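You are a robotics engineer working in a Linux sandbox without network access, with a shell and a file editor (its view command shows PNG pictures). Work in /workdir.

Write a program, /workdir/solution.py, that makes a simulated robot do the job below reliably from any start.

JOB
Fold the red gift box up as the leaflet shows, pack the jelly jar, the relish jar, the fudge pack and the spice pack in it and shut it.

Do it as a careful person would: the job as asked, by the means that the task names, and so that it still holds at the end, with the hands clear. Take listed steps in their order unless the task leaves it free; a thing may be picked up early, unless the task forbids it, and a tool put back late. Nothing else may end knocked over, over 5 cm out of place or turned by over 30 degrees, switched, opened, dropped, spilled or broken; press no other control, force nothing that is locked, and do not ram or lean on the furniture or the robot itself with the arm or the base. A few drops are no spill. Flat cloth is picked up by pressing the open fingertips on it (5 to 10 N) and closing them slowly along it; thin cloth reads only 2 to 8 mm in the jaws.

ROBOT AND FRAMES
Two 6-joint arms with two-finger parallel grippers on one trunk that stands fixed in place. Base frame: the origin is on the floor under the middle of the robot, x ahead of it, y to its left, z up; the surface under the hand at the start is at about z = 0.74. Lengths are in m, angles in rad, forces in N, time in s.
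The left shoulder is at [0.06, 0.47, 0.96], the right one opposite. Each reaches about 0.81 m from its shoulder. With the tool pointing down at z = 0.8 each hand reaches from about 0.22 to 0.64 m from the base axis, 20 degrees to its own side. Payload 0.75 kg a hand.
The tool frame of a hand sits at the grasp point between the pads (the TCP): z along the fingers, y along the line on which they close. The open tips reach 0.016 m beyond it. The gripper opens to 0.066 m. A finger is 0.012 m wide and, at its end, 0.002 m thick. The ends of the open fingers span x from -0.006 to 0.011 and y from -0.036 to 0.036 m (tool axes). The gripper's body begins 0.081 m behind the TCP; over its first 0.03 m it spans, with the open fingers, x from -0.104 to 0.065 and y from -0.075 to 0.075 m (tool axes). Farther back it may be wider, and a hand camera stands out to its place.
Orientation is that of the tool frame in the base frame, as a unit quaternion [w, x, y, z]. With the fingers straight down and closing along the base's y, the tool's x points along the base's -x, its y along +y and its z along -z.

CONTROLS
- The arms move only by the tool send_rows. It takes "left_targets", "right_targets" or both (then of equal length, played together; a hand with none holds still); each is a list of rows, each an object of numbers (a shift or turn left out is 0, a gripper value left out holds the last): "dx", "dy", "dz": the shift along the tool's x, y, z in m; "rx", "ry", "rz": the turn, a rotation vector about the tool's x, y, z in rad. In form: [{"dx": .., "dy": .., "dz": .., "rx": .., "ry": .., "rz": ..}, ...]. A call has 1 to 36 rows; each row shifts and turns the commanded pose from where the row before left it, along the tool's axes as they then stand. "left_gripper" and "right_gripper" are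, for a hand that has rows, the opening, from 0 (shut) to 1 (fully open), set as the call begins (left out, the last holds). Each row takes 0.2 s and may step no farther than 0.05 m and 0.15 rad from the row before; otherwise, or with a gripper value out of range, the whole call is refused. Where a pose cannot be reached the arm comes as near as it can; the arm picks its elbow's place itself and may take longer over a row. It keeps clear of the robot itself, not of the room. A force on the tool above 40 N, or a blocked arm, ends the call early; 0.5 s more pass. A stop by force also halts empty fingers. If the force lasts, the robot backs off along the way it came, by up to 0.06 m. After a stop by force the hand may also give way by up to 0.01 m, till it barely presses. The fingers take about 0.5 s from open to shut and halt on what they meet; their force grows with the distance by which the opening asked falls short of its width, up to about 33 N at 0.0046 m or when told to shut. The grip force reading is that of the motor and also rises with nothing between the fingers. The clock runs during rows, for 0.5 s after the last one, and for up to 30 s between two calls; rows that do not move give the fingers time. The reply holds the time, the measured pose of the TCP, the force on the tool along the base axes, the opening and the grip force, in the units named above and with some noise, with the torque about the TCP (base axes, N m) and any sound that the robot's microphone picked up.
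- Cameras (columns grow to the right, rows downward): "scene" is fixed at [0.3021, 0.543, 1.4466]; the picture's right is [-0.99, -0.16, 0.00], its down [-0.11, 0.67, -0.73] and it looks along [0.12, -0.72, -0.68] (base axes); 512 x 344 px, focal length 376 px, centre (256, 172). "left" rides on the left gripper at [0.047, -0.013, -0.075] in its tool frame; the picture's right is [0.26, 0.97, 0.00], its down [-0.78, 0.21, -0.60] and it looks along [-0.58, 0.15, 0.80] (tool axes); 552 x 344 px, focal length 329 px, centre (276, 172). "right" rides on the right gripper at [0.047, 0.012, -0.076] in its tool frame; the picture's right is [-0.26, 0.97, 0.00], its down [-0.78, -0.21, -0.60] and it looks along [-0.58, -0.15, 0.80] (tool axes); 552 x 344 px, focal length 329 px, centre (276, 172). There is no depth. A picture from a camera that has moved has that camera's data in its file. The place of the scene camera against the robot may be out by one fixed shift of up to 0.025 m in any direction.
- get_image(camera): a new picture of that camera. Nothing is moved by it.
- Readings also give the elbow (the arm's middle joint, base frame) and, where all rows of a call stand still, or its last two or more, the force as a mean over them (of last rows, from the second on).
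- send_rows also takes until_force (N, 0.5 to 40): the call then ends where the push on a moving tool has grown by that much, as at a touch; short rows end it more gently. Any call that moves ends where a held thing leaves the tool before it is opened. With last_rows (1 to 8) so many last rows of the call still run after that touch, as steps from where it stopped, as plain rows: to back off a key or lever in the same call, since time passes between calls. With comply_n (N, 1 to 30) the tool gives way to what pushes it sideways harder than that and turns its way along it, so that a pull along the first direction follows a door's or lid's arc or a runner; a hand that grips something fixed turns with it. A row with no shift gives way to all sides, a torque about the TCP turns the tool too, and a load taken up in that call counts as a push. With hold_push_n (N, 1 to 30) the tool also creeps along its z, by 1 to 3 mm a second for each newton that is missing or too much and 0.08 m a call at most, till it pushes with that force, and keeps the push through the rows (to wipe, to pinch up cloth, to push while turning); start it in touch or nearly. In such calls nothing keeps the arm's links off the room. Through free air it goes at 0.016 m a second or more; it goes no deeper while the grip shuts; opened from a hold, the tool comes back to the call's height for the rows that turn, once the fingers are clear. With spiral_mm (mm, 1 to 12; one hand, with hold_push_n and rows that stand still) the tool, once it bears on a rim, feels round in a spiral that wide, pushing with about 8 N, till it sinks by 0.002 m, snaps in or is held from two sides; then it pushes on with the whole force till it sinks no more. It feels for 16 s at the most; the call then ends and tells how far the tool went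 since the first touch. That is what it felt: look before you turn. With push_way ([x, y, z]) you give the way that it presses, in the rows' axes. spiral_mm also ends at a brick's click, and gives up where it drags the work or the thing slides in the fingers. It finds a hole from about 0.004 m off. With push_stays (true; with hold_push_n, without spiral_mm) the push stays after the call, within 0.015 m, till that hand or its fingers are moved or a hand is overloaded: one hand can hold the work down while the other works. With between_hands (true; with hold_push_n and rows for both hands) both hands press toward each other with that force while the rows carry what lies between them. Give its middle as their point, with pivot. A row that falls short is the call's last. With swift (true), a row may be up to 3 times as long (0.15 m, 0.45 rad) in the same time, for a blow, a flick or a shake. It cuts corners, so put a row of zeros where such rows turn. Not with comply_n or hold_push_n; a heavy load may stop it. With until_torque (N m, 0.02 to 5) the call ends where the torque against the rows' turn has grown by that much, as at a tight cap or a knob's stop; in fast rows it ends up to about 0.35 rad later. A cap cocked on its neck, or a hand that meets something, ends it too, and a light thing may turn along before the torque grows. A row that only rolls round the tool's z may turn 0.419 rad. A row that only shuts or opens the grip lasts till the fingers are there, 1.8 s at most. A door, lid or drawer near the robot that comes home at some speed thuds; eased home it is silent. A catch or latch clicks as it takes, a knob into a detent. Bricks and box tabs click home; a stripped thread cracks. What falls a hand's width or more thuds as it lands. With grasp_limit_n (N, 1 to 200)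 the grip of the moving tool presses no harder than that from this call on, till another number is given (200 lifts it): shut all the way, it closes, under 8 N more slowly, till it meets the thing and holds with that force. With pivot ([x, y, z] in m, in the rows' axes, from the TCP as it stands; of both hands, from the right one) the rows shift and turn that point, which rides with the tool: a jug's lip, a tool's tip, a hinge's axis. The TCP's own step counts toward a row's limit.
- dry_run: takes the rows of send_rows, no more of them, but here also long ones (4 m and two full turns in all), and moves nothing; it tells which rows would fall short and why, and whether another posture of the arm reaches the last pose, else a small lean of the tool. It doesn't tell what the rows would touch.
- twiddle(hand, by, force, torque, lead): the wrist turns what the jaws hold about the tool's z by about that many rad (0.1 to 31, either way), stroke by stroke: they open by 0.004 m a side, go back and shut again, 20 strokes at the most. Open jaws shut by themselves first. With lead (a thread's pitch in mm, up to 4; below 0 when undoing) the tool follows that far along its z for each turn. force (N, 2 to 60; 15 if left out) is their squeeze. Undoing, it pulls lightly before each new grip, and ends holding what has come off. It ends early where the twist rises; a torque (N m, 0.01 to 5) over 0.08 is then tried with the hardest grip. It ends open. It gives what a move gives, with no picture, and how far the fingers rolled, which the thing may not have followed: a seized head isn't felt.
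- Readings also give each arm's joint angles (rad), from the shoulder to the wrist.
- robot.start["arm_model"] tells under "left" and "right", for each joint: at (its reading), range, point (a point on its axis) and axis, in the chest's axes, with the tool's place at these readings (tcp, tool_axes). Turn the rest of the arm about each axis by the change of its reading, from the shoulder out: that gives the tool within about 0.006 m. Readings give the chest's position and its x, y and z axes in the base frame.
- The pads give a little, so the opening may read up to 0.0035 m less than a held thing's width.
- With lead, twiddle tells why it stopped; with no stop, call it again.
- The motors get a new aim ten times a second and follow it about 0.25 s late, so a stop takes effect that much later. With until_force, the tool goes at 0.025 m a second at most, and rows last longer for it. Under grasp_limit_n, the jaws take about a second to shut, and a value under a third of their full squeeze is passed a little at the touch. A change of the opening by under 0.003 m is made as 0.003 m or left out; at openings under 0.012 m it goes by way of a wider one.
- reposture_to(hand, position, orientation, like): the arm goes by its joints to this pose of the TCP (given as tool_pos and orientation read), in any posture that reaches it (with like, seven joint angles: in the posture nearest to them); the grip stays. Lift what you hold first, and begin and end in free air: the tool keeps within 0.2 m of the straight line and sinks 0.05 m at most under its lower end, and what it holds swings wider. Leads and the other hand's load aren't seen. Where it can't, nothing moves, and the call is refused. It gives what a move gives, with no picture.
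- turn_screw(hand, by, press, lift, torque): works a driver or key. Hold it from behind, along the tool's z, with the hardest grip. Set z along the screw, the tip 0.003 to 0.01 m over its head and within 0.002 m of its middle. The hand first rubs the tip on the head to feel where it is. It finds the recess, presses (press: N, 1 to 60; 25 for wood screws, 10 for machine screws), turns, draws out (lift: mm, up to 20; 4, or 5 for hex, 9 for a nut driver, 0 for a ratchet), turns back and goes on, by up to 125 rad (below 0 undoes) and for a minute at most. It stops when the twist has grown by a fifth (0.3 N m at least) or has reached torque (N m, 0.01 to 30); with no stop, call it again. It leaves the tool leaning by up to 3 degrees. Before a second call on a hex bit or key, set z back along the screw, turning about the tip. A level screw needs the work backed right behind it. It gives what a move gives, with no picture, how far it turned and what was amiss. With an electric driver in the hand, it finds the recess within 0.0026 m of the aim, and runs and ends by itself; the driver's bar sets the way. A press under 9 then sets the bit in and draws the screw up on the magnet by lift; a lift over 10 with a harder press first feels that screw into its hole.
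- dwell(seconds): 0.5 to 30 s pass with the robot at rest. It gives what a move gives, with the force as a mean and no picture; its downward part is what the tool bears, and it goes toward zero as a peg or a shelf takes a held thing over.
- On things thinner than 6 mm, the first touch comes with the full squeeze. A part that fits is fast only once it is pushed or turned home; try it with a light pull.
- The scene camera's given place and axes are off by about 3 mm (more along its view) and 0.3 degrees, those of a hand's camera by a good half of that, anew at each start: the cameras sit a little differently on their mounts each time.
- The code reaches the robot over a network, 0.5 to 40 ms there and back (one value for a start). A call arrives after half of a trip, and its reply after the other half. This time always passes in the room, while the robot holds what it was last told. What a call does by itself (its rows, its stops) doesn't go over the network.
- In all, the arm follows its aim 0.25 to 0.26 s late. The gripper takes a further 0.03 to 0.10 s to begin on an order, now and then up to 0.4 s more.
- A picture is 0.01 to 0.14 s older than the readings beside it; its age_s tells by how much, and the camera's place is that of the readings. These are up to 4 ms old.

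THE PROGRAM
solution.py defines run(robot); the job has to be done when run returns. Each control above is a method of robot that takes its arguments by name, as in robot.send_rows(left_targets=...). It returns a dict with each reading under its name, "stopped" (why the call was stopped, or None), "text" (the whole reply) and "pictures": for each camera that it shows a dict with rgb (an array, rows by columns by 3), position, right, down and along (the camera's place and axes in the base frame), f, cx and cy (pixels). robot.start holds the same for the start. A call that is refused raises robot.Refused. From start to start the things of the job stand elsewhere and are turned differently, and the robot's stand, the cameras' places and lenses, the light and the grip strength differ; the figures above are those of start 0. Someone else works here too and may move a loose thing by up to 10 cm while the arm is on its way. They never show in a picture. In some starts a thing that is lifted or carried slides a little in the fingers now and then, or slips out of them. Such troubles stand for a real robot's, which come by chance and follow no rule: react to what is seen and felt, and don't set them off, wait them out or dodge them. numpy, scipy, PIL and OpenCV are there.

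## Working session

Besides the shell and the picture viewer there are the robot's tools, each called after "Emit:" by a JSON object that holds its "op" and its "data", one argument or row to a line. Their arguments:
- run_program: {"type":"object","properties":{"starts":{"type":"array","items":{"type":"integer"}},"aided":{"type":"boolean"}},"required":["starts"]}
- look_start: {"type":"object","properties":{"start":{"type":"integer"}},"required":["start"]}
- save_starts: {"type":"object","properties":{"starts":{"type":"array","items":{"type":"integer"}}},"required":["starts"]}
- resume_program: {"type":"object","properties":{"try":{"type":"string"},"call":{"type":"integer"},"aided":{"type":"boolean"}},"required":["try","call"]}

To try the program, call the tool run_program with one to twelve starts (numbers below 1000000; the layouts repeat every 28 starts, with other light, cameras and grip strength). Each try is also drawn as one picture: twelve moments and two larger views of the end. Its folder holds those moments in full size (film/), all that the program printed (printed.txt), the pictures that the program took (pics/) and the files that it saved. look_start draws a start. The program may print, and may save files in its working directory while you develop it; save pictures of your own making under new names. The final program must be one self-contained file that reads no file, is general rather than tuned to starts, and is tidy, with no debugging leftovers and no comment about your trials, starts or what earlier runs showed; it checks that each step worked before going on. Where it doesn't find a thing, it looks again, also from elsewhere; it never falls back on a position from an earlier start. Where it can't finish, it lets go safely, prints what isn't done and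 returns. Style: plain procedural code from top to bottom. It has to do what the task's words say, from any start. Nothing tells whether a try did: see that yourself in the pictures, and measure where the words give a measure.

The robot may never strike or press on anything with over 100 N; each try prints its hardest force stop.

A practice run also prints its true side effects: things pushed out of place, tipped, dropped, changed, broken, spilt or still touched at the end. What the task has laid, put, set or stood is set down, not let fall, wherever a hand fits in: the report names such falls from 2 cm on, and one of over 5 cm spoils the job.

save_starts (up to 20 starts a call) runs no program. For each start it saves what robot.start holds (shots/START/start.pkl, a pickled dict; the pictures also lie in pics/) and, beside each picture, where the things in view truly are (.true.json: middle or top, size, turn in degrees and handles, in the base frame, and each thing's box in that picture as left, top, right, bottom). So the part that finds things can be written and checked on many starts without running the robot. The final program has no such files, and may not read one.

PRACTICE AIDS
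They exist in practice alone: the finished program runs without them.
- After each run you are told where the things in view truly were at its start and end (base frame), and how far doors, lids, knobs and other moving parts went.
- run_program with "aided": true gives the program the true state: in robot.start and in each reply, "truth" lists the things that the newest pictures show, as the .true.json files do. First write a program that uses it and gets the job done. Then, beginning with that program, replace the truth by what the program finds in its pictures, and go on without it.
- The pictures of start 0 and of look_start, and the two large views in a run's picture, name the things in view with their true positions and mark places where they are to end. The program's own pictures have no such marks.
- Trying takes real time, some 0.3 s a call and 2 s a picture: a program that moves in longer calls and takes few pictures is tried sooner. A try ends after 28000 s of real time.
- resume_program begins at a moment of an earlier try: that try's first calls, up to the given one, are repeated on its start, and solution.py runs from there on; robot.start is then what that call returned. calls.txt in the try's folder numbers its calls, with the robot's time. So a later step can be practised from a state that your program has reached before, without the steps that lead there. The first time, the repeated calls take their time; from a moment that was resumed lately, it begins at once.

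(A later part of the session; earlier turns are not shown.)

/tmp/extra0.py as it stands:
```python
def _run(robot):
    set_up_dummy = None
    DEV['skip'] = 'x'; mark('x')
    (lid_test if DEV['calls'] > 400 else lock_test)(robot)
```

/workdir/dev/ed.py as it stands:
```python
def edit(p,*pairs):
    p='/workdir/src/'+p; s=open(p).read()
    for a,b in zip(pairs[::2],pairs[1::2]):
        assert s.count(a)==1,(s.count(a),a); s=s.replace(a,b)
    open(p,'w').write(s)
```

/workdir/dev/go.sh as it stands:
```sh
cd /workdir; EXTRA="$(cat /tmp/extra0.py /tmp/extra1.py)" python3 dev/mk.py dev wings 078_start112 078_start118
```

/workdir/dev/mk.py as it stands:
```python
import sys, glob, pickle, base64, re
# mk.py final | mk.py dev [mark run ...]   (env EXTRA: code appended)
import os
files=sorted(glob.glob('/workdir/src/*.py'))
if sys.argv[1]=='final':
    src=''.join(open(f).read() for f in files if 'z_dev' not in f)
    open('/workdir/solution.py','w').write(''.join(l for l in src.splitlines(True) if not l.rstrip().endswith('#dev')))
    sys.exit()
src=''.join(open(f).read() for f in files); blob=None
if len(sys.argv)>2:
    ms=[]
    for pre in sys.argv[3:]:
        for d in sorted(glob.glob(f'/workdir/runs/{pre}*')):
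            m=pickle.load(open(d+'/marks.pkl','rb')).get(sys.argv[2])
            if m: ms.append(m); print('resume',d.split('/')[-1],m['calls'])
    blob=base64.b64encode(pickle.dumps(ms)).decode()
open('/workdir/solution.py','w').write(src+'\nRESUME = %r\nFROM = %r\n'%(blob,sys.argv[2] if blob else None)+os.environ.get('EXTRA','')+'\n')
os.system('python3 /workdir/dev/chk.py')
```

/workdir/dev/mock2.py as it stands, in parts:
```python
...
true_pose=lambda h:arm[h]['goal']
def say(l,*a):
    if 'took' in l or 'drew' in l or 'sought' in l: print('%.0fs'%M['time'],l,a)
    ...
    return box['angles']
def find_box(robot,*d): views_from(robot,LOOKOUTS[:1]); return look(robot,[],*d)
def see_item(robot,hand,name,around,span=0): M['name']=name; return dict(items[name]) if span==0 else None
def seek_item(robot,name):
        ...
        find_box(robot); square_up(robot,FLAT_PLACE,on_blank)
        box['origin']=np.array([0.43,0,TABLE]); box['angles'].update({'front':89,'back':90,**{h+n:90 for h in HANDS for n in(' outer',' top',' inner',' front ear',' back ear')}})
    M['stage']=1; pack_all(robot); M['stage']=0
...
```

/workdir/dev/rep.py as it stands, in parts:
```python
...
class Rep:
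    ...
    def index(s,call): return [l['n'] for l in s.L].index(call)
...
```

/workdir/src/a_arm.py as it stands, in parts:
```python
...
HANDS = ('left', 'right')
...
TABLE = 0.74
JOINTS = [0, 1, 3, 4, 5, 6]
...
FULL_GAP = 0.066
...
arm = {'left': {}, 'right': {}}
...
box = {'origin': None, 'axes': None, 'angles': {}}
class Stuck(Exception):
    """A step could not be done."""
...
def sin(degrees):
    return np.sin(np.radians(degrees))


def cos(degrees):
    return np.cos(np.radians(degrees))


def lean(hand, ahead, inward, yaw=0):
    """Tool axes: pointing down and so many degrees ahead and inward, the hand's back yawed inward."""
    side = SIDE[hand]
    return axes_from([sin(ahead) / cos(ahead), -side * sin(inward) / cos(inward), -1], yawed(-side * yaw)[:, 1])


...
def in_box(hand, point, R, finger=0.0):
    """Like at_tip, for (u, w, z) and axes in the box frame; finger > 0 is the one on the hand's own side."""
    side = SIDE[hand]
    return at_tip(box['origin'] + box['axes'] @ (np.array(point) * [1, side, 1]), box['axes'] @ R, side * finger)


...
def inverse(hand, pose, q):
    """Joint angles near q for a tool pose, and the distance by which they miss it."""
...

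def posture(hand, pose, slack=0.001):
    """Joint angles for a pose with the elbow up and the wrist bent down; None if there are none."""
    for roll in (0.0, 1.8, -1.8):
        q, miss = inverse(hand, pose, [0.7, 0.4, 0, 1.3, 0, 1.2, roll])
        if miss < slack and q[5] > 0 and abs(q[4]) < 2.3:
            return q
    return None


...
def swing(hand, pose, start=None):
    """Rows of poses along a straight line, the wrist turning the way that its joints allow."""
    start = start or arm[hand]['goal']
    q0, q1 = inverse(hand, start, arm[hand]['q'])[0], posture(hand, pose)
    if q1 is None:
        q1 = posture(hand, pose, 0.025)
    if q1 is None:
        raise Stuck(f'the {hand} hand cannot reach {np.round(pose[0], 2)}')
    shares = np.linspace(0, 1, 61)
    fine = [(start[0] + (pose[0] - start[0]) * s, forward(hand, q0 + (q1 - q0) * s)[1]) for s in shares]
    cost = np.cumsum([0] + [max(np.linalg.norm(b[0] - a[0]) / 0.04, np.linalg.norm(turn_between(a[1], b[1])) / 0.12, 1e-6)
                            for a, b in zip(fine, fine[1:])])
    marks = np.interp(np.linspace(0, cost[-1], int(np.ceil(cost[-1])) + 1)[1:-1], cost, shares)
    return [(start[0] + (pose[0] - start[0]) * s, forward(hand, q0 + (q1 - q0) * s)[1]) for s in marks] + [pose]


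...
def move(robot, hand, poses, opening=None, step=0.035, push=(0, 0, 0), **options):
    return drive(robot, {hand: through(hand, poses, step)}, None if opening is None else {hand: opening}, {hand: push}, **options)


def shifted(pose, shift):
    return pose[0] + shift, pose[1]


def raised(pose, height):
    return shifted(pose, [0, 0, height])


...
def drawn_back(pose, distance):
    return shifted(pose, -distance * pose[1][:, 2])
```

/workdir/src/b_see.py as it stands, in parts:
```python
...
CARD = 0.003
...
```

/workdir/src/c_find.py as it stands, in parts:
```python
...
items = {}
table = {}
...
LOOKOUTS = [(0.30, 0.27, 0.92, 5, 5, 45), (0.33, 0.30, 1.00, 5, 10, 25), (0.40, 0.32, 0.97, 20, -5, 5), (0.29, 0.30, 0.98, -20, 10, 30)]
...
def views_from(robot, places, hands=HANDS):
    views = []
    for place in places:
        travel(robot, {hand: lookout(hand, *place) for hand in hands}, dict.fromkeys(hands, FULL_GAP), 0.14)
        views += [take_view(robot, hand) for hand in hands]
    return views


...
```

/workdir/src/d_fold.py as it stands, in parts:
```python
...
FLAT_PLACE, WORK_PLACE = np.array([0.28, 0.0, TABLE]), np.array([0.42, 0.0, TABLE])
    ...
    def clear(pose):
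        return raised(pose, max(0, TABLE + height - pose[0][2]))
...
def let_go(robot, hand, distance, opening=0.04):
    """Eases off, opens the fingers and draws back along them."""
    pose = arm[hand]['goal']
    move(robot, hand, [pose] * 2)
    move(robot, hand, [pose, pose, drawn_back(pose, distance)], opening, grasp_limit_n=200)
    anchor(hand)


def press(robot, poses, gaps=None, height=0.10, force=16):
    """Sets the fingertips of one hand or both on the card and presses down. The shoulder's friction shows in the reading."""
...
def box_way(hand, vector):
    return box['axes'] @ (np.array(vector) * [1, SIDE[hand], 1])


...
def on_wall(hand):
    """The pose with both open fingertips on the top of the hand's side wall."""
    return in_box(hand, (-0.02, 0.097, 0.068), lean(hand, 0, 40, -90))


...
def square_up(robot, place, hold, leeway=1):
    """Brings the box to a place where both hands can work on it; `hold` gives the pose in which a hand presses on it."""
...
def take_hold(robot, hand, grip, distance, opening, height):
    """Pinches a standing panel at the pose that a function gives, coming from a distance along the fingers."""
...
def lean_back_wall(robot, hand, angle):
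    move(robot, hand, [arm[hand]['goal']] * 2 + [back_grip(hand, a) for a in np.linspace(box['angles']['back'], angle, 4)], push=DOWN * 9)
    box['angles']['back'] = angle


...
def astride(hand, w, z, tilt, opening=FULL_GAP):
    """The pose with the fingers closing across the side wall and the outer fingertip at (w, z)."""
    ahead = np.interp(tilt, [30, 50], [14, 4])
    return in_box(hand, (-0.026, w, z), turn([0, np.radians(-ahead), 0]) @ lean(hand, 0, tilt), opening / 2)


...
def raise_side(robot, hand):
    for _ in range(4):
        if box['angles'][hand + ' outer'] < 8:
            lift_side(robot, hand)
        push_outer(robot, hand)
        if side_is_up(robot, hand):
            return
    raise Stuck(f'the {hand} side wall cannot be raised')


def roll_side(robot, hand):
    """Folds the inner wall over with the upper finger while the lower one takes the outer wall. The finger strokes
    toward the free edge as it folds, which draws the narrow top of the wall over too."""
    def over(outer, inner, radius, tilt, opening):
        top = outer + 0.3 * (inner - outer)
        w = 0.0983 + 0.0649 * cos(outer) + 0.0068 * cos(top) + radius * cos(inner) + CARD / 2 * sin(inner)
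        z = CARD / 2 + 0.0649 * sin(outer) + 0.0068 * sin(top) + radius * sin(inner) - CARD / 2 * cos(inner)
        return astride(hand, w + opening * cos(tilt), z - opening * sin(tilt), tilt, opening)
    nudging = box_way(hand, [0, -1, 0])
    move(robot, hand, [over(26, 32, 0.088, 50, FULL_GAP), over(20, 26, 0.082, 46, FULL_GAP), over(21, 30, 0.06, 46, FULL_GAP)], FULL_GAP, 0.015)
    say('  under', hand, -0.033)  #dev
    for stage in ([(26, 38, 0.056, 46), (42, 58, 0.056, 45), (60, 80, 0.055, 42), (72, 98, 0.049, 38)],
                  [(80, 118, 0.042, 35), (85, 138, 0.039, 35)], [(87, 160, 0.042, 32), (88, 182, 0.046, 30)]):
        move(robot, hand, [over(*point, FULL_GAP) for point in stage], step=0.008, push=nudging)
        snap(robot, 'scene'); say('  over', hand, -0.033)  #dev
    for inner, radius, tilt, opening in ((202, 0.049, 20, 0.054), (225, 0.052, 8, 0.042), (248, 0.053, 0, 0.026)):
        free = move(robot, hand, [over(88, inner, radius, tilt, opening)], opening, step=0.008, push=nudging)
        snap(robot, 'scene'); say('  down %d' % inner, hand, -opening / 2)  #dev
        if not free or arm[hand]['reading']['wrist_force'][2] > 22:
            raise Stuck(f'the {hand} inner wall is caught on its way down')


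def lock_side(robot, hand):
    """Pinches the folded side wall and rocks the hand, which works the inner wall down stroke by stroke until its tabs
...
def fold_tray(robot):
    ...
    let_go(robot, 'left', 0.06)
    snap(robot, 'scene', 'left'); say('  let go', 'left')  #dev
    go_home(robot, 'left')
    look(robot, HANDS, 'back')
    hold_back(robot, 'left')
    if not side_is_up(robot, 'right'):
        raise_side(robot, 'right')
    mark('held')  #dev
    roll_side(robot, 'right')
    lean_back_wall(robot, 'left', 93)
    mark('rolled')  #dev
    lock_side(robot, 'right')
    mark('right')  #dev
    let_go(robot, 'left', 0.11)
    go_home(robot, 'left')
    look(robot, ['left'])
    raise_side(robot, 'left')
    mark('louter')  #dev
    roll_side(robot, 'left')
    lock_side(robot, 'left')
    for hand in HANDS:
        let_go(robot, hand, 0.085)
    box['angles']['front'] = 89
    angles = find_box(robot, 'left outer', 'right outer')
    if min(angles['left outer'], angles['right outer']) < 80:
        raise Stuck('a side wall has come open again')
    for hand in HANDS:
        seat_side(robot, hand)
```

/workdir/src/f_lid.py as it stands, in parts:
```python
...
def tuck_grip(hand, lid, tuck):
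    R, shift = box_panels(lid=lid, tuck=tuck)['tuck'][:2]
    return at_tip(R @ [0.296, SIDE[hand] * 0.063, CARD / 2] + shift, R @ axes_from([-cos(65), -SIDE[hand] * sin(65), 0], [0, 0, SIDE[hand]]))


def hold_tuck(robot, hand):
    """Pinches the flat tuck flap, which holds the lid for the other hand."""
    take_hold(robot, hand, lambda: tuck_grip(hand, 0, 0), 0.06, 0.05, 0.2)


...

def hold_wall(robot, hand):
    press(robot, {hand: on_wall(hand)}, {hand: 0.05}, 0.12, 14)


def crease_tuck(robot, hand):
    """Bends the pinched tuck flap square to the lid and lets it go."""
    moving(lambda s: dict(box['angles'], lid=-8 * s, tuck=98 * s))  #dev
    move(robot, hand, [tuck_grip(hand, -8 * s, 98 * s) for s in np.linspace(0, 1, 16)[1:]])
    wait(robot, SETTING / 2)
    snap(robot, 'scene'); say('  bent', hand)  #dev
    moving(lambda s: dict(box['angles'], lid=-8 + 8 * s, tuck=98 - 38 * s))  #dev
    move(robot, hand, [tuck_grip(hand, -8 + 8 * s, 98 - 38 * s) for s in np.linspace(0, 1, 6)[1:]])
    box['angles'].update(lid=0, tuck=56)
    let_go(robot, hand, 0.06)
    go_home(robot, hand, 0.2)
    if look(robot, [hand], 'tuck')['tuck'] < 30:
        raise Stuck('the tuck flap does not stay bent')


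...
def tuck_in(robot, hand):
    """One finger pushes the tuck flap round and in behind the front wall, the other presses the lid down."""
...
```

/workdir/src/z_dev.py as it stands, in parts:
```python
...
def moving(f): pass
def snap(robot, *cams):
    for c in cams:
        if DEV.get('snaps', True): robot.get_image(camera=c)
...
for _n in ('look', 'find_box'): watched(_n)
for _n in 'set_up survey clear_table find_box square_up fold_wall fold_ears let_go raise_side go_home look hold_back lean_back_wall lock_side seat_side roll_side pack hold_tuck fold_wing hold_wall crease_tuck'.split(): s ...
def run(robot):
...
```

View /workdir/v/a.png

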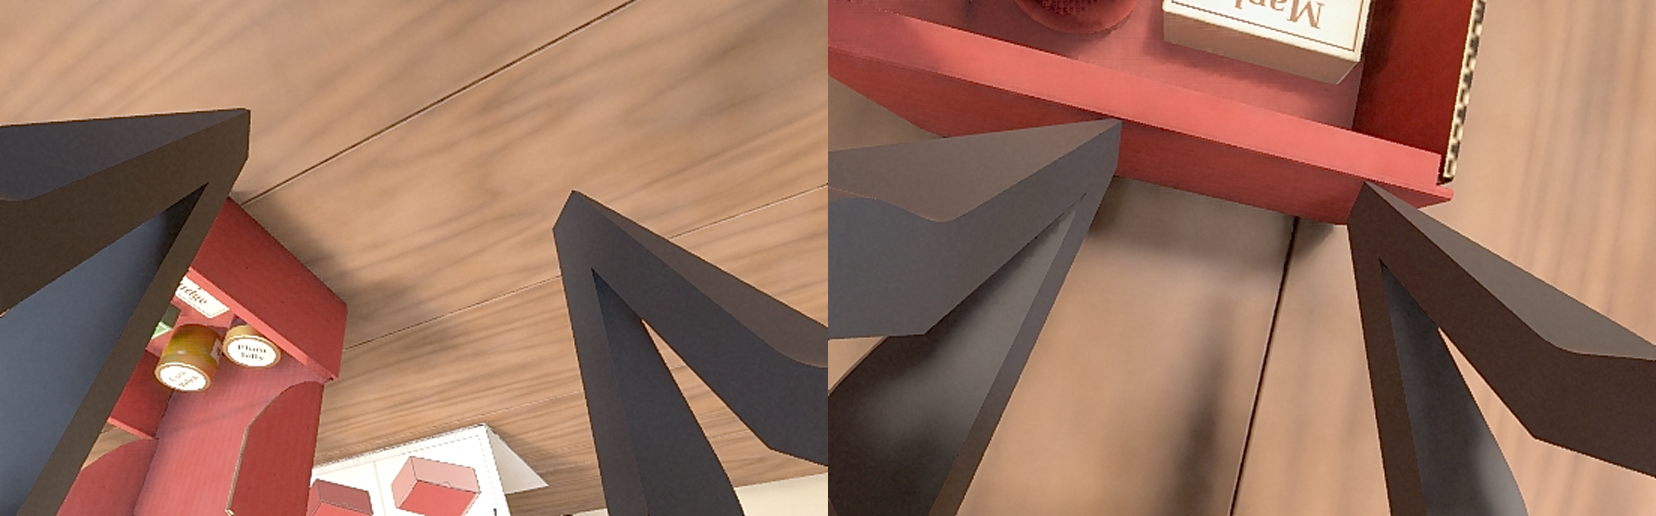

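```bash
cd /workdir; cat > /tmp/e1.py <<'EOF'
exec(open('/workdir/dev/ed.py').read())
edit('d_fold.py',
"return in_box(hand, (-0.02, 0.097, 0.068), lean(hand, 0, 40, -90))", "return in_box(hand, (-0.02, 0.0945, 0.068), lean(hand, 0, 40, -90))",
'''def roll_side(robot, hand):
    """Folds the inner wall over with the upper finger while the lower one takes the outer wall. The finger strokes
    toward the free edge as it folds, which draws the narrow top of the wall over too."""
    def over(outer, inner, radius, tilt, opening):
        top = outer + 0.3 * (inner - outer)
        w = 0.0983 + 0.0649 * cos(outer) + 0.0068 * cos(top) + radius * cos(inner) + CARD / 2 * sin(inner)
        z = CARD / 2 + 0.0649 * sin(outer) + 0.0068 * sin(top) + radius * sin(inner) - CARD / 2 * cos(inner)
        return astride(hand, w + opening * cos(tilt), z - opening * sin(tilt), tilt, opening)
    nudging = box_way(hand, [0, -1, 0])
    move(robot, hand, [over(26, 32, 0.088, 50, FULL_GAP), over(20, 26, 0.082, 46, FULL_GAP), over(21, 30, 0.06, 46, FULL_GAP)], FULL_GAP, 0.015)
''','''def on_inner(hand, outer, inner, radius, tilt, opening=FULL_GAP):
    """The pose with the upper fingertip on the inner wall, so far from its crease; both walls' angles are to the table."""
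    top = outer + 0.3 * (inner - outer)
    w = 0.0983 + 0.0649 * cos(outer) + 0.0068 * cos(top) + radius * cos(inner) + CARD / 2 * sin(inner)
    z = CARD / 2 + 0.0649 * sin(outer) + 0.0068 * sin(top) + radius * sin(inner) - CARD / 2 * cos(inner)
    return astride(hand, w + opening * cos(tilt), z - opening * sin(tilt), tilt, opening)


def roll_over(robot, hand):
    """Folds the inner wall over until it is level with the upper finger, while the lower one takes the outer wall."""
    move(robot, hand, [on_inner(hand, *point) for point in ((26, 32, 0.088, 50), (20, 26, 0.082, 46), (21, 30, 0.06, 46))], FULL_GAP, 0.015)
''',
"        move(robot, hand, [over(*point, FULL_GAP) for point in stage], step=0.008, push=nudging)\n        snap(robot, 'scene'); say('  over', hand, -0.033)  #dev\n",
'''        move(robot, hand, [on_inner(hand, *point) for point in stage], step=0.008, push=box_way(hand, [0, -1, 0]))
        snap(robot, 'scene'); say('  over', hand, -0.033)  #dev


def roll_down(robot, hand):
    """Folds the inner wall down into the box. The finger strokes toward its free edge, which draws the wall's narrow top over too."""
''',
"free = move(robot, hand, [over(88, inner, radius, tilt, opening)], opening, step=0.008, push=nudging)",
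"free = move(robot, hand, [on_inner(hand, 88, inner, radius, tilt, opening)], opening, step=0.008, push=box_way(hand, [0, -1, 0]))",
'''    roll_side(robot, 'right')
    lean_back_wall(robot, 'left', 93)
''','''    roll_over(robot, 'right')
    lean_back_wall(robot, 'left', 93)
    snap(robot, 'scene'); say('  leant', 'left')  #dev
    roll_down(robot, 'right')
''',
"    roll_side(robot, 'left')\n","    roll_over(robot, 'left')\n    roll_down(robot, 'left')\n")
edit('z_dev.py',"seat_side roll_side pack","seat_side roll_over roll_down side_is_up pack")
edit('f_lid.py',
'''    """Pinches the flat tuck flap, which holds the lid for the other hand."""
    take_hold(robot, hand, lambda: tuck_grip(hand, 0, 0), 0.06, 0.05, 0.2)
''','''    """Pinches the tuck flap from the side, which holds the lid."""
    take_hold(robot, hand, lambda: tuck_grip(hand, lid, tuck), 0.06, 0.05, 0.2)
''',
"def hold_tuck(robot, hand):","def hold_tuck(robot, hand, lid=0, tuck=0):",
'''def hold_wall(robot, hand):
    press(robot, {hand: on_wall(hand)}, {hand: 0.05}, 0.12, 14)


def crease_tuck(robot, hand):
    """Bends the pinched tuck flap square to the lid and lets it go."""
    moving(lambda s: dict(box['angles'], lid=-8 * s, tuck=98 * s))  #dev
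    move(robot, hand, [tuck_grip(hand, -8 * s, 98 * s) for s in np.linspace(0, 1, 16)[1:]])
''','''def sunk(hand):
    """How far the hand is below the pose in which it bears on its side wall."""
    return on_wall(hand)[0][2] - true_pose(hand)[0][2]


def hold_wall(robot, hand):
    """Presses on the top of the hand's side wall; again and farther in if the fingertips sink past its outer edge."""
    for inward in (0, 0.003, 0.006):
        press(robot, {hand: shifted(on_wall(hand), box_way(hand, [0, -inward, 0]))}, {hand: 0.05}, 0.12, 14)
        say('  holds', hand)  #dev
        if sunk(hand) < 0.004 + inward:
            return
    raise Stuck(f'the {hand} hand slides off the side wall')


def crease_tuck(robot, hand, lid=0, tuck=0):
    """Bends the pinched tuck flap square to the lid and the lid upright, from these angles, and lets go."""
    moving(lambda s: dict(box['angles'], lid=lid - (lid + 8) * s, tuck=tuck + (98 - tuck) * s))  #dev
    move(robot, hand, [tuck_grip(hand, *angles) for angles in np.linspace((lid, tuck), (-8, 98), 16)[1:]])
''',
'''    moving(lambda s: dict(box['angles'], lid=-8 + 8 * s, tuck=98 - 38 * s))  #dev
    move(robot, hand, [tuck_grip(hand, -8 + 8 * s, 98 - 38 * s) for s in np.linspace(0, 1, 6)[1:]])
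    box['angles'].update(lid=0, tuck=56)
''','''    moving(lambda s: dict(box['angles'], lid=-8 + (8 + lid / 3) * s, tuck=98 - 38 * s))  #dev
    move(robot, hand, [tuck_grip(hand, *angles) for angles in np.linspace((-8, 98), (lid / 3, 60), 6)[1:]])
    box['angles'].update(lid=lid / 3, tuck=56)
''',
'''    for _ in range(4):
        tuck_in(robot, 'right')
        let_go(robot, 'left', 0.06, 0.05)
        if find_box(robot, 'lid', 'tuck')['lid'] > 82 and box['angles']['tuck'] > 75:
            return
        hold_wall(robot, 'left')
''','''    for _ in range(4):
        if sunk('left') < 0.012:
            tuck_in(robot, 'right')
        let_go(robot, 'left', 0.06, 0.05)
        lid = find_box(robot, 'lid', 'tuck')['lid']
        if lid > 82 and box['angles']['tuck'] > 75:
            return
        square_up(robot, WORK_PLACE, on_wall)
        hold_wall(robot, 'left')
        if lid < 64:
            hold_tuck(robot, 'right', lid, 45)
            crease_tuck(robot, 'right', lid, 45)
''')
EOF
python3 /tmp/e1.py; cat > /tmp/extra1.py <<'EOF'
def lid_test(robot):
    press(robot, {'left': shifted(on_wall('left'), box_way('left', [0, 0.0025, 0]))}, {'left': 0.05}, 0.12, 14)
    crease_tuck(robot, 'right'); say('  holds', 'left')
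    tuck_in(robot, 'right')
    for _ in range(2):
        let_go(robot, 'left', 0.06, 0.05)
        lid = find_box(robot, 'lid', 'tuck')['lid']; say('lid %.0f' % lid)
        if lid > 82 and box['angles']['tuck'] > 75 or _: return
        square_up(robot, WORK_PLACE, on_wall)
        hold_wall(robot, 'left'); snap(robot, 'left')
        hold_tuck(robot, 'right', lid, 45); snap(robot, 'scene'); say('held', 'right')
        crease_tuck(robot, 'right', lid, 45); say('  holds', 'left')
        tuck_in(robot, 'right')
def lock_test(robot):
    roll_over(robot, 'right')
    lean_back_wall(robot, 'left', 93)
    snap(robot, 'scene'); say('  leant', 'left')
    roll_down(robot, 'right')
    lock_side(robot, 'right'); snap(robot, 'scene')
EOF
cat > /tmp/m3.py <<'EOF'
import sys; sys.argv=['x','3','none']
s=open('/workdir/dev/mock2.py').read(); exec(s[:s.index('try:\n    views_from')])
items.clear()
box.update(origin=np.array([0.42,0,TABLE]),axes=np.eye(3)); box['angles'].update({'front':89,'back':90,'lid':55,'tuck':40,**{h+n:90 for h in HANDS for n in(' outer',' top',' inner',' front ear',' back ear',' wing')}})
views_from(robot,LOOKOUTS[:1]); hold_wall(robot,'left'); hold_tuck(robot,'right',55,45); crease_tuck(robot,'right',55,45); tuck_in(robot,'right')
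EOF
python3 dev/mk.py dev; python3 /tmp/m3.py; sh dev/go.sh
```

```text
dups []
unused []
start 3 [ 0.305 -0.045] -6 jel 0.42 0.24 rel 0.46 -0.27 fud 0.57 0.19 spi 0.55 -0.25
   ? hold_wall>press>travel 24 rows l f-/lid 5@20; l f+/lw 2@22; l f-/lw 2@21
dups []
unused []
resume 078_start112 453
resume 078_start118 241Traceback (most recent call last):
  File "/tmp/m3.py", line 5, in <module>
    views_from(robot,LOOKOUTS[:1]); hold_wall(robot,'left'); hold_tuck(robot,'right',55,45); crease_tuck(robot,'right',55,45); tuck_in(robot,'right')
                                                             ~~~~~~~~~^^^^^^^^^^^^^^^^^^^^^
  File "<string>", line 1881, in <lambda>
  File "<string>", line 1671, in hold_tuck
  File "<string>", line 1051, in take_hold
  File "<string>", line 916, in travel
  File "<string>", line 199, in swing
Stuck: the right hand cannot reach [ 0.31 -0.13  0.94]
```

```bash
cd /workdir; cat > /tmp/m4.py <<'EOF'
import sys; sys.argv=['x','3','none']
s=open('/workdir/dev/mock2.py').read(); exec(s[:s.index('try:\n    views_from')])
items.clear()
for x in (0.42,0.45,0.47,0.49):
  box.update(origin=np.array([x,0,TABLE]),axes=np.eye(3)); box['angles'].update({'front':89,'back':90,'lid':55,'tuck':40})
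  for lt in ((0,0),(-8,98),(55,45),(55,25),(55,10),(40,45),(20,60)):
    g=tuck_grip('right',*lt); r=[]
    for p in (raised(drawn_back(g,.06),max(0,.94-g[0][2])),drawn_back(g,.06),g):
        q=posture('right',p); r.append(None if q is None else np.round(q[JOINTS],1))
        if q is None: q,m=inverse('right',p,[0.7,0.4,0,1.3,0,1.2,0]); r[-1]='no %.3f %s'%(m,np.round(q[JOINTS],1))
    print(x,lt,*r)
print(np.round(np.array(arm['right']['model']['range'])[JOINTS],2).T)
EOF
python3 dev/mk.py dev; python3 /tmp/m4.py
```

```text
dups []
unused []
start 3 [ 0.305 -0.045] -6 jel 0.42 0.24 rel 0.46 -0.27 fud 0.57 0.19 spi 0.55 -0.25
0.42 (0, 0) [0.4 0.4 1.6 1.3 1.1 1.3] [0.4 0.4 1.6 1.3 1.1 1.3] [0.5 0.5 1.5 1.3 1.  1.3]
0.42 (-8, 98) no 0.000 [ 0.5  0.4  2.2  2.4  1.2 -1.3] no 0.000 [ 0.5  0.5  2.2  2.5  1.2 -1.3] no 0.000 [ 0.6  0.6  2.   2.5  1.1 -1.2]
0.42 (55, 45) no 0.000 [ 0.7  0.4  2.5  2.7  1.5 -1.7] no 0.000 [ 0.7  0.7  2.5  2.7  1.7 -1.7] no 0.000 [ 0.8  0.7  2.3  2.8  1.5 -1.7]
0.42 (55, 25) no 0.000 [ 0.7  0.2  2.6  2.7  1.2 -1.3] no 0.000 [ 0.7  0.5  2.5  2.7  1.4 -1.4] no 0.000 [ 0.8  0.5  2.3  2.8  1.2 -1.3]
0.42 (55, 10) no 0.000 [ 0.7  0.1  2.5  2.6  1.  -0.9] no 0.000 [ 0.7  0.3  2.5  2.6  1.1 -1. ] no 0.000 [ 0.8  0.4  2.3  2.7  1.  -1. ]
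0.42 (40, 45) no 0.000 [ 0.7  0.3  2.5  2.7  1.2 -1.3] no 0.000 [ 0.7  0.4  2.5  2.7  1.3 -1.4] no 0.000 [ 0.8  0.5  2.3  2.8  1.2 -1.4]
0.42 (20, 60) no 0.000 [ 0.6  0.3  2.4  2.5  1.1 -1.2] no 0.000 [ 0.6  0.3  2.4  2.5  1.1 -1.2] no 0.000 [ 0.7  0.4  2.2  2.6  1.  -1.2]
0.45 (0, 0) [0.3 0.5 1.4 1.2 1.1 1.4] [0.3 0.5 1.4 1.2 1.1 1.4] [0.4 0.6 1.3 1.3 1.  1.4]
0.45 (-8, 98) no 0.000 [ 0.5  0.5  2.1  2.4  1.2 -1.2] no 0.000 [ 0.5  0.5  2.1  2.4  1.2 -1.2] no 0.000 [ 0.6  0.6  1.9  2.5  1.  -1.2]
0.45 (55, 45) no 0.000 [ 0.7  0.4  2.5  2.7  1.4 -1.6] no 0.000 [ 0.7  0.7  2.4  2.7  1.6 -1.7] no 0.000 [ 0.8  0.7  2.2  2.8  1.4 -1.6]
0.45 (55, 25) no 0.000 [ 0.7  0.3  2.5  2.6  1.1 -1.2] no 0.000 [ 0.7  0.5  2.5  2.6  1.3 -1.3] no 0.000 [ 0.8  0.6  2.3  2.7  1.2 -1.3]
0.45 (55, 10) no 0.000 [ 0.6  0.2  2.4  2.5  0.9 -0.8] no 0.000 [ 0.6  0.3  2.4  2.5  1.1 -1. ] no 0.000 [ 0.7  0.5  2.2  2.6  1.  -1. ]
0.45 (40, 45) no 0.000 [ 0.6  0.3  2.4  2.6  1.2 -1.3] no 0.000 [ 0.6  0.5  2.4  2.6  1.3 -1.3] no 0.000 [ 0.7  0.5  2.2  2.7  1.2 -1.3]
0.45 (20, 60) no 0.000 [ 0.5  0.3  2.3  2.5  1.1 -1.1] no 0.000 [ 0.5  0.4  2.3  2.5  1.1 -1.1] no 0.000 [ 0.6  0.5  2.1  2.5  1.  -1.1]
0.47 (0, 0) [0.3 0.6 1.3 1.2 1.2 1.4] [0.3 0.6 1.3 1.2 1.2 1.4] [0.4 0.7 1.2 1.2 1.1 1.4]
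0.47 (-8, 98) no 0.000 [ 0.4  0.5  2.   2.3  1.1 -1.2] no 0.000 [ 0.4  0.6  2.   2.4  1.1 -1.2] no 0.000 [ 0.5  0.6  1.8  2.4  1.  -1.1]
0.47 (55, 45) no 0.000 [ 0.6  0.4  2.4  2.6  1.4 -1.6] no 0.000 [ 0.6  0.7  2.3  2.6  1.6 -1.7] no 0.000 [ 0.7  0.7  2.2  2.7  1.4 -1.6]
0.47 (55, 25) no 0.000 [ 0.6  0.3  2.4  2.6  1.1 -1.2] no 0.000 [ 0.6  0.5  2.4  2.6  1.3 -1.3] no 0.000 [ 0.7  0.6  2.2  2.7  1.2 -1.2]
0.47 (55, 10) no 0.000 [ 0.6  0.2  2.4  2.4  0.9 -0.8] no 0.000 [ 0.6  0.4  2.4  2.5  1.1 -0.9] no 0.000 [ 0.7  0.5  2.2  2.6  1.  -0.9]
0.47 (40, 45) no 0.000 [ 0.6  0.3  2.4  2.5  1.2 -1.2] no 0.000 [ 0.6  0.5  2.3  2.6  1.3 -1.3] no 0.000 [ 0.7  0.6  2.1  2.6  1.1 -1.3]
0.47 (20, 60) no 0.000 [ 0.5  0.4  2.2  2.4  1.1 -1.1] no 0.000 [ 0.5  0.4  2.2  2.4  1.1 -1.1] no 0.000 [ 0.6  0.5  2.   2.5  1.  -1.1]
0.49 (0, 0) [0.3 0.6 1.2 1.2 1.2 1.5] [0.3 0.6 1.2 1.2 1.2 1.5] [0.4 0.7 1.1 1.2 1.1 1.5]
0.49 (-8, 98) no 0.000 [ 0.4  0.6  1.9  2.3  1.1 -1.1] no 0.000 [ 0.4  0.6  1.9  2.3  1.1 -1.1] no 0.000 [ 0.5  0.7  1.7  2.4  1.  -1.1]
0.49 (55, 45) no 0.000 [ 0.6  0.5  2.3  2.6  1.4 -1.5] no 0.000 [ 0.6  0.7  2.3  2.6  1.5 -1.7] no 0.000 [ 0.7  0.7  2.1  2.7  1.4 -1.6]
0.49 (55, 25) no 0.000 [ 0.6  0.3  2.4  2.5  1.1 -1.1] no 0.000 [ 0.6  0.5  2.3  2.5  1.3 -1.3] no 0.000 [ 0.7  0.6  2.1  2.6  1.1 -1.2]
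0.49 (55, 10) no 0.000 [ 0.6  0.2  2.3  2.4  0.9 -0.8] no 0.000 [ 0.6  0.4  2.3  2.4  1.  -0.9] no 0.000 [ 0.7  0.5  2.1  2.5  1.  -0.9]
0.49 (40, 45) no 0.000 [ 0.5  0.4  2.3  2.5  1.2 -1.2] no 0.000 [ 0.5  0.5  2.3  2.5  1.2 -1.3] no 0.000 [ 0.6  0.6  2.1  2.6  1.1 -1.2]
0.49 (20, 60) no 0.000 [ 0.5  0.4  2.2  2.4  1.1 -1. ] no 0.000 [ 0.5  0.4  2.2  2.4  1.1 -1. ] no 0.000 [ 0.6  0.5  2.   2.4  1.  -1. ]
[[-3.05 -1.82  0.03 -3.05 -1.83 -3.05]
 [ 3.05  1.22  3.11  3.05  2.2   3.05]]
```

```bash
cd /workdir; python3 - <<'EOF'
exec(open('/workdir/dev/ed.py').read())
edit('a_arm.py',"def posture(hand, pose, slack=0.001):","def posture(hand, pose, slack=0.001, twist=2.3):",
"abs(q[4]) < 2.3:","abs(q[4]) < twist:","q1 = posture(hand, pose, 0.025)","q1 = posture(hand, pose, 0.025, 2.95)")
EOF
python3 dev/mk.py dev; python3 /tmp/m3.py; sh dev/go.sh
```

```text
dups []
unused []
start 3 [ 0.305 -0.045] -6 jel 0.42 0.24 rel 0.46 -0.27 fud 0.57 0.19 spi 0.55 -0.25
   ? hold_wall>press>travel 24 rows l f-/lid 5@20; l f+/lw 2@22; l f-/lw 2@21
dups []
unused []
resume 078_start112 453
resume 078_start118 241
```

Emit:
{"op": "resume_program", "data": {
  "try": "078_start118",
  "call": 241,
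  "aided": true
}}

```text
start 118: the program ran to its end; ended at 499 s after 25 calls; force stops 0; side effects: gift box lid is still touched; gift box right side is still touched; gift box right inner is still touched; picture: runs/085_start118/film.png
truly, at the start (base frame, m): red gift box middle [0.261, 0.029, 0.741], turned -84.0 degrees; jelly jar middle [0.406, 0.219, 0.76], turned 19.0 degrees; red gift box inside top [0.265, 0.029, 0.743], turned -84.0 degrees; relish jar middle [0.394, -0.228, 0.76], turned -144.0 degrees; fudge pack middle [0.581, 0.223, 0.75], turned -32.0 degrees; spice pack middle [0.478, -0.177, 0.75], turned 113.0 degrees; red gift box right wall top middle [0.278, -0.137, 0.741], turned to 0.0 degrees (shut 90.0, open 0.0); red gift box right inner wall middle [0.281, -0.172, 0.741], turned to 0.0 degrees (shut 90.0, open 0.0); red gift box right outer wall middle [0.274, -0.102, 0.741], turned to 0.0 degrees (shut 90.0, open 0.0); red gift box right back ear middle [0.368, -0.085, 0.741], turned to 0.0 degrees (shut 90.0, open 0.0); red gift box right front ear middle [0.179, -0.103, 0.741], turned to -0.0 degrees (shut 90.0, open 0.0); red gift box right lid wing middle [0.464, -0.063, 0.741], turned to 0.0 degrees (shut 90.0, open 0.0); red gift box left back ear middle [0.344, 0.161, 0.741], turned to 0.0 degrees (shut 90.0, open 0.0); red gift box left outer wall middle [0.249, 0.159, 0.741], turned to 0.0 degrees (shut 90.0, open 0.0); red gift box left wall top middle [0.245, 0.195, 0.741], turned to 0.0 degrees (shut 90.0, open 0.0); red gift box back wall middle [0.358, 0.038, 0.741], turned to -0.0 degrees (shut 90.0, open 0.0)
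truly, at the end (base frame, m): red gift box middle [0.432, 0.014, 0.741], turned -87.0 degrees; jelly jar middle [0.49, 0.343, 0.76], turned 37.0 degrees; red gift box inside top [0.436, 0.014, 0.743], turned -87.0 degrees; relish jar middle [0.67, -0.251, 0.76], turned -140.0 degrees; fudge pack middle [0.581, 0.223, 0.75], turned -32.0 degrees; spice pack middle [0.589, -0.234, 0.75], turned 160.0 degrees; red gift box right front ear middle [0.401, -0.083, 0.774], turned to 89.6 degrees (shut 90.0, open 0.0); red gift box right inner wall middle [0.437, -0.078, 0.775], turned to 97.9 degrees (shut 90.0, open 0.0); red gift box right outer wall middle [0.437, -0.084, 0.774], turned to 89.7 degrees (shut 90.0, open 0.0); red gift box right wall top middle [0.437, -0.081, 0.807], turned to 82.5 degrees (shut 90.0, open 0.0); red gift box left lid wing middle [0.486, 0.128, 0.87], turned to 0.2 degrees (shut 90.0, open 0.0); red gift box left back ear middle [0.462, 0.112, 0.773], turned to 87.2 degrees (shut 90.0, open 0.0); red gift box lid middle [0.493, 0.017, 0.869], turned to 2.5 degrees (shut 90.0, open 0.0); red gift box back wall middle [0.496, 0.018, 0.774], turned to 90.2 degrees (shut 90.0, open 0.0); red gift box front wall middle [0.367, 0.01, 0.774], turned to 87.9 degrees (shut 90.0, open 0.0); red gift box left front ear middle [0.39, 0.108, 0.774], turned to 87.9 degrees (shut 90.0, open 0.0)
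truly, parts that move: red gift box right wall top turns from 90 (shut) to 0 (open) degrees: 0 at the start, 0 to 99.1 on the way, 82.5 at the end; red gift box right inner wall turns from 90 (shut) to 0 (open) degrees: 0 at the start, 0 to 110.8 on the way, 97.9 at the end; red gift box right outer wall turns from 90 (shut) to 0 (open) degrees: 0 at the start, 0 to 90.4 on the way, 89.7 at the end; red gift box right back ear turns from 90 (shut) to 0 (open) degrees: 0 at the start, 0 to 92.4 on the way, 89.6 at the end; red gift box right front ear turns from 90 (shut) to 0 (open) degrees: -0 at the start, -0 to 90.2 on the way, 89.6 at the end; red gift box right lid wing turns from 90 (shut) to 0 (open) degrees: 0 at the start, 0 to 0.1 on the way, 0.1 at the end; red gift box left back ear turns from 90 (shut) to 0 (open) degrees: 0 at the start, 0 to 87.3 on the way, 87.2 at the end; red gift box left outer wall turns from 90 (shut) to 0 (open) degrees: 0 at the start, 0 to 0.1 on the way, 0.1 at the end
```

Emit:
{"op": "resume_program", "data": {
  "try": "078_start112",
  "call": 453,
  "aided": true
}}

```text
start 112: the program ran to its end; ended at 937 s after 45 calls; force stops 0; side effects: none; picture: runs/086_start112/film.png
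truly, at the start (base frame, m): red gift box middle [0.337, -0.051, 0.741], turned -105.0 degrees; jelly jar middle [0.534, 0.167, 0.76], turned 33.0 degrees; red gift box inside top [0.341, -0.052, 0.743], turned -105.0 degrees; relish jar middle [0.53, -0.334, 0.76], turned 94.0 degrees; fudge pack middle [0.661, 0.149, 0.75], turned -149.0 degrees; spice pack middle [0.619, -0.318, 0.75], turned 56.0 degrees; red gift box right back ear middle [0.397, -0.195, 0.741], turned to 0.0 degrees (shut 90.0, open 0.0); red gift box right wall top middle [0.294, -0.212, 0.741], turned to 0.0 degrees (shut 90.0, open 0.0); red gift box right lid wing middle [0.495, -0.208, 0.741], turned to 0.0 degrees (shut 90.0, open 0.0); red gift box right inner wall middle [0.285, -0.247, 0.741], turned to 0.0 degrees (shut 90.0, open 0.0); red gift box right outer wall middle [0.303, -0.178, 0.741], turned to 0.0 degrees (shut 90.0, open 0.0); red gift box back wall middle [0.43, -0.076, 0.741], turned to -0.0 degrees (shut 90.0, open 0.0); red gift box lid middle [0.522, -0.1, 0.741], turned to -0.0 degrees (shut 90.0, open 0.0); red gift box right front ear middle [0.213, -0.146, 0.741], turned to -0.0 degrees (shut 90.0, open 0.0); red gift box tuck flap middle [0.61, -0.123, 0.741], turned to -0.0 degrees (shut 90.0, open 0.0); red gift box front wall middle [0.244, -0.027, 0.741], turned to 0.0 degrees (shut 90.0, open 0.0)
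truly, at the end (base frame, m): red gift box right wall top middle [0.445, -0.095, 0.807], turned to 89.8 degrees (shut 90.0, open 0.0); red gift box left wall top middle [0.44, 0.096, 0.807], turned to 89.8 degrees (shut 90.0, open 0.0); red gift box right outer wall middle [0.445, -0.098, 0.774], turned to 89.6 degrees (shut 90.0, open 0.0); red gift box left outer wall middle [0.44, 0.099, 0.774], turned to 89.6 degrees (shut 90.0, open 0.0); red gift box right lid wing middle [0.445, -0.087, 0.78], turned to 89.1 degrees (shut 90.0, open 0.0); red gift box right inner wall middle [0.445, -0.091, 0.775], turned to 89.6 degrees (shut 90.0, open 0.0); red gift box left lid wing middle [0.44, 0.088, 0.78], turned to 89.1 degrees (shut 90.0, open 0.0); red gift box left inner wall middle [0.44, 0.092, 0.775], turned to 89.6 degrees (shut 90.0, open 0.0); red gift box front wall middle [0.378, -0.001, 0.774], turned to 89.2 degrees (shut 90.0, open 0.0); red gift box lid middle [0.442, 0.0, 0.804], turned to 90.9 degrees (shut 90.0, open 0.0); red gift box back wall middle [0.506, 0.002, 0.774], turned to 91.2 degrees (shut 90.0, open 0.0)
truly, parts that move: red gift box right back ear turns from 90 (shut) to 0 (open) degrees: 0 at the start, 0 to 0 on the way, 0 at the end; red gift box right wall top turns from 90 (shut) to 0 (open) degrees: 0 at the start, 0 to 89.8 on the way, 89.8 at the end; red gift box right lid wing turns from 90 (shut) to 0 (open) degrees: 0 at the start, 0 to 89.1 on the way, 89.1 at the end; red gift box right inner wall turns from 90 (shut) to 0 (open) degrees: 0 at the start, 0 to 89.6 on the way, 89.6 at the end; red gift box right outer wall turns from 90 (shut) to 0 (open) degrees: 0 at the start, 0 to 89.6 on the way, 89.6 at the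 end; red gift box back wall turns from 90 (shut) to 0 (open) degrees: -0 at the start, -0 to 91.2 on the way, 91.2 at the end; red gift box lid turns from 90 (shut) to 0 (open) degrees: -0 at the start, -3.6 to 91 on the way, 90.9 at the end; red gift box right front ear turns from 90 (shut) to 0 (open) degrees: -0 at the start, -0 to -0 on the way, -0 at the end
```

```bash
cd /workdir; for d in $(ls runs | tail -2); do echo $d; cat runs/$d/dev.txt | cut -c1-160; done
```

```text
085_start118
242 472s   under [-33.1 218.2  56.8] g65.8 [-6. -2.  5.] back=81 lid=6 lbe=87 rfe=86 ro=34 rt=3 ri=8 | 428 13 742 y2 t0
244 476s   over [-36.6 114.4 117.2] g65.6 [-4. -4.  0.] back=81 lid=5 lbe=87 ro=74 rt=8 ri=15 | 428 13 742 y2 t0
246 478s   over [-36.2  75.3  98.9] g65.8 [-6. -8.  6.] back=81 lid=5 lbe=87 rt=16 ri=24 | 428 13 741 y2 t0
248 480s   over [-33.8  53.7  71.2] g65.8 [-6. -8.  5.] front=86 back=81 lid=5 lbe=87 rt=57 ri=32 | 428 13 741 y2 t0
250 481s   leant [63.4 66.1 78.7] g2.0 [10. -4.  2.] front=86 lid=4 lbe=87 rt=58 ri=31 | 428 13 741 y2 t0
252 482s   down 202 [-33.1  50.3  55.4] g53.9 [-7. -7.  4.] front=86 lid=4 lbe=87 rt=77 ri=31 | 428 13 741 y2 t0
254 483s   down 225 [-29.2  57.   37.6] g42.0 [-6. -8.  4.] front=86 lid=4 lbe=87 rt=99 ri=32 | 428 14 741 y2 t0
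   ! call 255 ['<lambda>', 'roll_down', 'move'] ['stopped in row 2 (right hand): the held thing left the tool; the commanded pose is now the measured one']
258 487s   down 248 [-28.2  70.9  24. ] g25.1 [-8. -9.  4.] front=86 lid=4 lbe=87 rt=99 ri=61 | 430 16 741 y1 t0
260 490s   pinched [-20.6  92.2  23.8] g14.1 [ 6.  9. -3.] front=86 lid=3 lbe=87 rt=74 ri=99 | 433 14 741 y4 t0
262 493s   pinched [-17.7  94.8  22.6] g9.5 [ 8. 13.  0.] front=86 lid=3 lbe=87 rt=69 ri=111 | 433 14 741 y4 t0
   ! call 263 ['<lambda>', 'lock_side', 'move'] ['heard: click, click']
263 496s   slid [-17.8  96.2  20.9] g11.0 [ -6. -10.  15.] front=86 lid=3 lbe=87 rt=80 ri=100 | 433 14 741 y4 t0
266 499s END lid=2 lbe=87 rt=82 ri=98 | 432 14 741 y3 t0
086_start112
459 883s   bent [ 35.9  58.  192. ] g2.1 [-5. -2.  4.] lid=2 tuck=87 lw=89 rw=83 | 443 5 742 y2 t0
   see 465 look share 0.89 err [-3.5 -0.7 -0.3] *tuck-1 lt-10 li+10 lw+7 rt-10 ri+10
465 892s   holds [-43.7 110.6  45.8] g49.8 [0. 0. 3.] tuck=54 lw=89 rw=83? | 441 1 741 y2 t0
469 901s   at 15 68 [ -6.7   1.5 195.5] g56.7 [18. 18.  3.] lid=12 tuck=70 lw=89 rw=83 | 441 1 741 y2 t0
471 903s   at 32 84 [-38.7   0.6 158.7] g56.9 [9. 9. 4.] lid=29 tuck=84 lw=89 rw=84 | 441 1 741 y2 t0
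473 905s   at 43 104 [-47.5  -4.  126.7] g57.1 [0. 0. 6.] lid=38 tuck=101 lw=89 rw=87 | 441 1 741 y2 t0
475 906s   at 50 124 [-43.2  -6.3 111.5] g49.6 [-12. -13.   5.] lid=47 tuck=112 lw=89 rw=88 | 442 2 741 y2 t0
   ! call 476 ['lid_test', 'tuck_in', 'move'] ['stopped in row 3 (right hand): the held thing left the tool; the commanded pose is now the measured one']
479 910s   at 58 128 [-41.6  -5.6  95.4] g47.7 [ 8. 13.  1.] lid=55 tuck=121 lw=89 rw=88 | 443 2 741 y1 t0
481 912s   at 66 122 [-46.3  -5.6  86. ] g48.3 [11. 15.  0.] lid=62 tuck=118 lw=89 rw=88 | 443 2 741 y1 t0
483 913s   at 73 111 [-55.4  -3.9  79.8] g50.6 [ -8. -10.   4.] lid=69 tuck=109 lw=89 rw=89 | 442 1 741 y2 t0
485 915s   at 79 98 [-59.9  -2.8  77.2] g54.6 [2. 3. 6.] lid=73 tuck=102 lw=89 rw=89 | 442 1 741 y2 t0
488 918s   pressed [-11.8   1.5  64.3] g54.4 [-2. -1. 10.] lid=91 tuck=89? lw=89 rw=89 | 442 1 741 y2 t0
   see 498 find_box share 0.88 err [-2.  -2.1 -0.2] *lid+6 *tuck+1 lt-10 li+10 lw+7 rt-10 ri+10
498 937s lid 97 lid=91 tuck=89? lw=89 rw=89 | 442 0 741 y2 t0?
498 937s END lid=91 tuck=89? lw=89 rw=89 | 442 0 741 y2 t0?
```

```bash
cd /workdir; cat > /tmp/extra1.py <<'EOF'
def lid_test(robot):
    hold_wall(robot, 'left'); snap(robot, 'left')
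    crease_tuck(robot, 'right'); say('  holds', 'left')
    o = box['origin']; box['origin'] = o - [0.03, 0, 0]; DEV['snaps'] = False
    tuck_in(robot, 'right'); box['origin'] = o; DEV['snaps'] = True
    for _ in range(2):
        let_go(robot, 'left', 0.06, 0.05)
        lid = find_box(robot, 'lid', 'tuck')['lid']; say('lid %.0f' % lid)
        if lid > 82 and box['angles']['tuck'] > 75 or _: return
        square_up(robot, WORK_PLACE, on_wall)
        hold_wall(robot, 'left'); snap(robot, 'left')
        hold_tuck(robot, 'right', lid, 45); snap(robot, 'scene'); say('held', 'right')
        crease_tuck(robot, 'right', lid, 45); say('  holds', 'left')
        tuck_in(robot, 'right')
EOF
sh dev/go.sh
```

```text
dups []
unused []
resume 078_start112 453
resume 078_start118 241
```

Emit:
{"op": "resume_program", "data": {
  "try": "078_start112",
  "call": 453,
  "aided": true
}}

```text
start 112: the program ran to its end; ended at 1011 s after 82 calls; force stops 0; side effects: none; picture: runs/087_start112/film.png
truly, at the start (base frame, m): red gift box middle [0.337, -0.051, 0.741], turned -105.0 degrees; jelly jar middle [0.534, 0.167, 0.76], turned 33.0 degrees; red gift box inside top [0.341, -0.052, 0.743], turned -105.0 degrees; relish jar middle [0.53, -0.334, 0.76], turned 94.0 degrees; fudge pack middle [0.661, 0.149, 0.75], turned -149.0 degrees; spice pack middle [0.619, -0.318, 0.75], turned 56.0 degrees; red gift box right back ear middle [0.397, -0.195, 0.741], turned to 0.0 degrees (shut 90.0, open 0.0); red gift box right wall top middle [0.294, -0.212, 0.741], turned to 0.0 degrees (shut 90.0, open 0.0); red gift box right lid wing middle [0.495, -0.208, 0.741], turned to 0.0 degrees (shut 90.0, open 0.0); red gift box right inner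 wall middle [0.285, -0.247, 0.741], turned to 0.0 degrees (shut 90.0, open 0.0); red gift box right outer wall middle [0.303, -0.178, 0.741], turned to 0.0 degrees (shut 90.0, open 0.0); red gift box back wall middle [0.43, -0.076, 0.741], turned to -0.0 degrees (shut 90.0, open 0.0); red gift box lid middle [0.522, -0.1, 0.741], turned to -0.0 degrees (shut 90.0, open 0.0); red gift box right front ear middle [0.213, -0.146, 0.741], turned to -0.0 degrees (shut 90.0, open 0.0); red gift box tuck flap middle [0.61, -0.123, 0.741], turned to -0.0 degrees (shut 90.0, open 0.0); red gift box front wall middle [0.244, -0.027, 0.741], turned to 0.0 degrees (shut 90.0, open 0.0)
truly, at the end (base frame, m): red gift box left wall top middle [0.423, 0.096, 0.807], turned to 89.6 degrees (shut 90.0, open 0.0); red gift box right wall top middle [0.431, -0.094, 0.807], turned to 89.0 degrees (shut 90.0, open 0.0); red gift box left outer wall middle [0.423, 0.1, 0.774], turned to 89.6 degrees (shut 90.0, open 0.0); red gift box right outer wall middle [0.431, -0.097, 0.774], turned to 89.6 degrees (shut 90.0, open 0.0); red gift box left lid wing middle [0.423, 0.089, 0.78], turned to 89.1 degrees (shut 90.0, open 0.0); red gift box left inner wall middle [0.423, 0.093, 0.775], turned to 89.8 degrees (shut 90.0, open 0.0); red gift box right lid wing middle [0.431, -0.086, 0.78], turned to 89.1 degrees (shut 90.0, open 0.0); red gift box right inner wall middle [0.431, -0.09, 0.775], turned to 90.3 degrees (shut 90.0, open 0.0); red gift box front wall middle [0.363, -0.001, 0.774], turned to 89.2 degrees (shut 90.0, open 0.0); red gift box lid middle [0.427, 0.001, 0.804], turned to 90.9 degrees (shut 90.0, open 0.0); red gift box back wall middle [0.49, 0.004, 0.774], turned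 to 91.2 degrees (shut 90.0, open 0.0)
truly, parts that move: red gift box right back ear turns from 90 (shut) to 0 (open) degrees: 0 at the start, 0 to 0 on the way, 0 at the end; red gift box right wall top turns from 90 (shut) to 0 (open) degrees: 0 at the start, 0 to 89.8 on the way, 89 at the end; red gift box right lid wing turns from 90 (shut) to 0 (open) degrees: 0 at the start, 0 to 89.1 on the way, 89.1 at the end; red gift box right inner wall turns from 90 (shut) to 0 (open) degrees: 0 at the start, 0 to 90.3 on the way, 90.3 at the end; red gift box right outer wall turns from 90 (shut) to 0 (open) degrees: 0 at the start, 0 to 89.6 on the way, 89.6 at the end; red gift box back wall turns from 90 (shut) to 0 (open) degrees: -0 at the start, -0 to 91.2 on the way, 91.2 at the end; red gift box lid turns from 90 (shut) to 0 (open) degrees: -0 at the start, -4.3 to 91 on the way, 90.9 at the end; red gift box right front ear turns from 90 (shut) to 0 (open) degrees: -0 at the start, -0 to -0 on the way, -0 at the end
```

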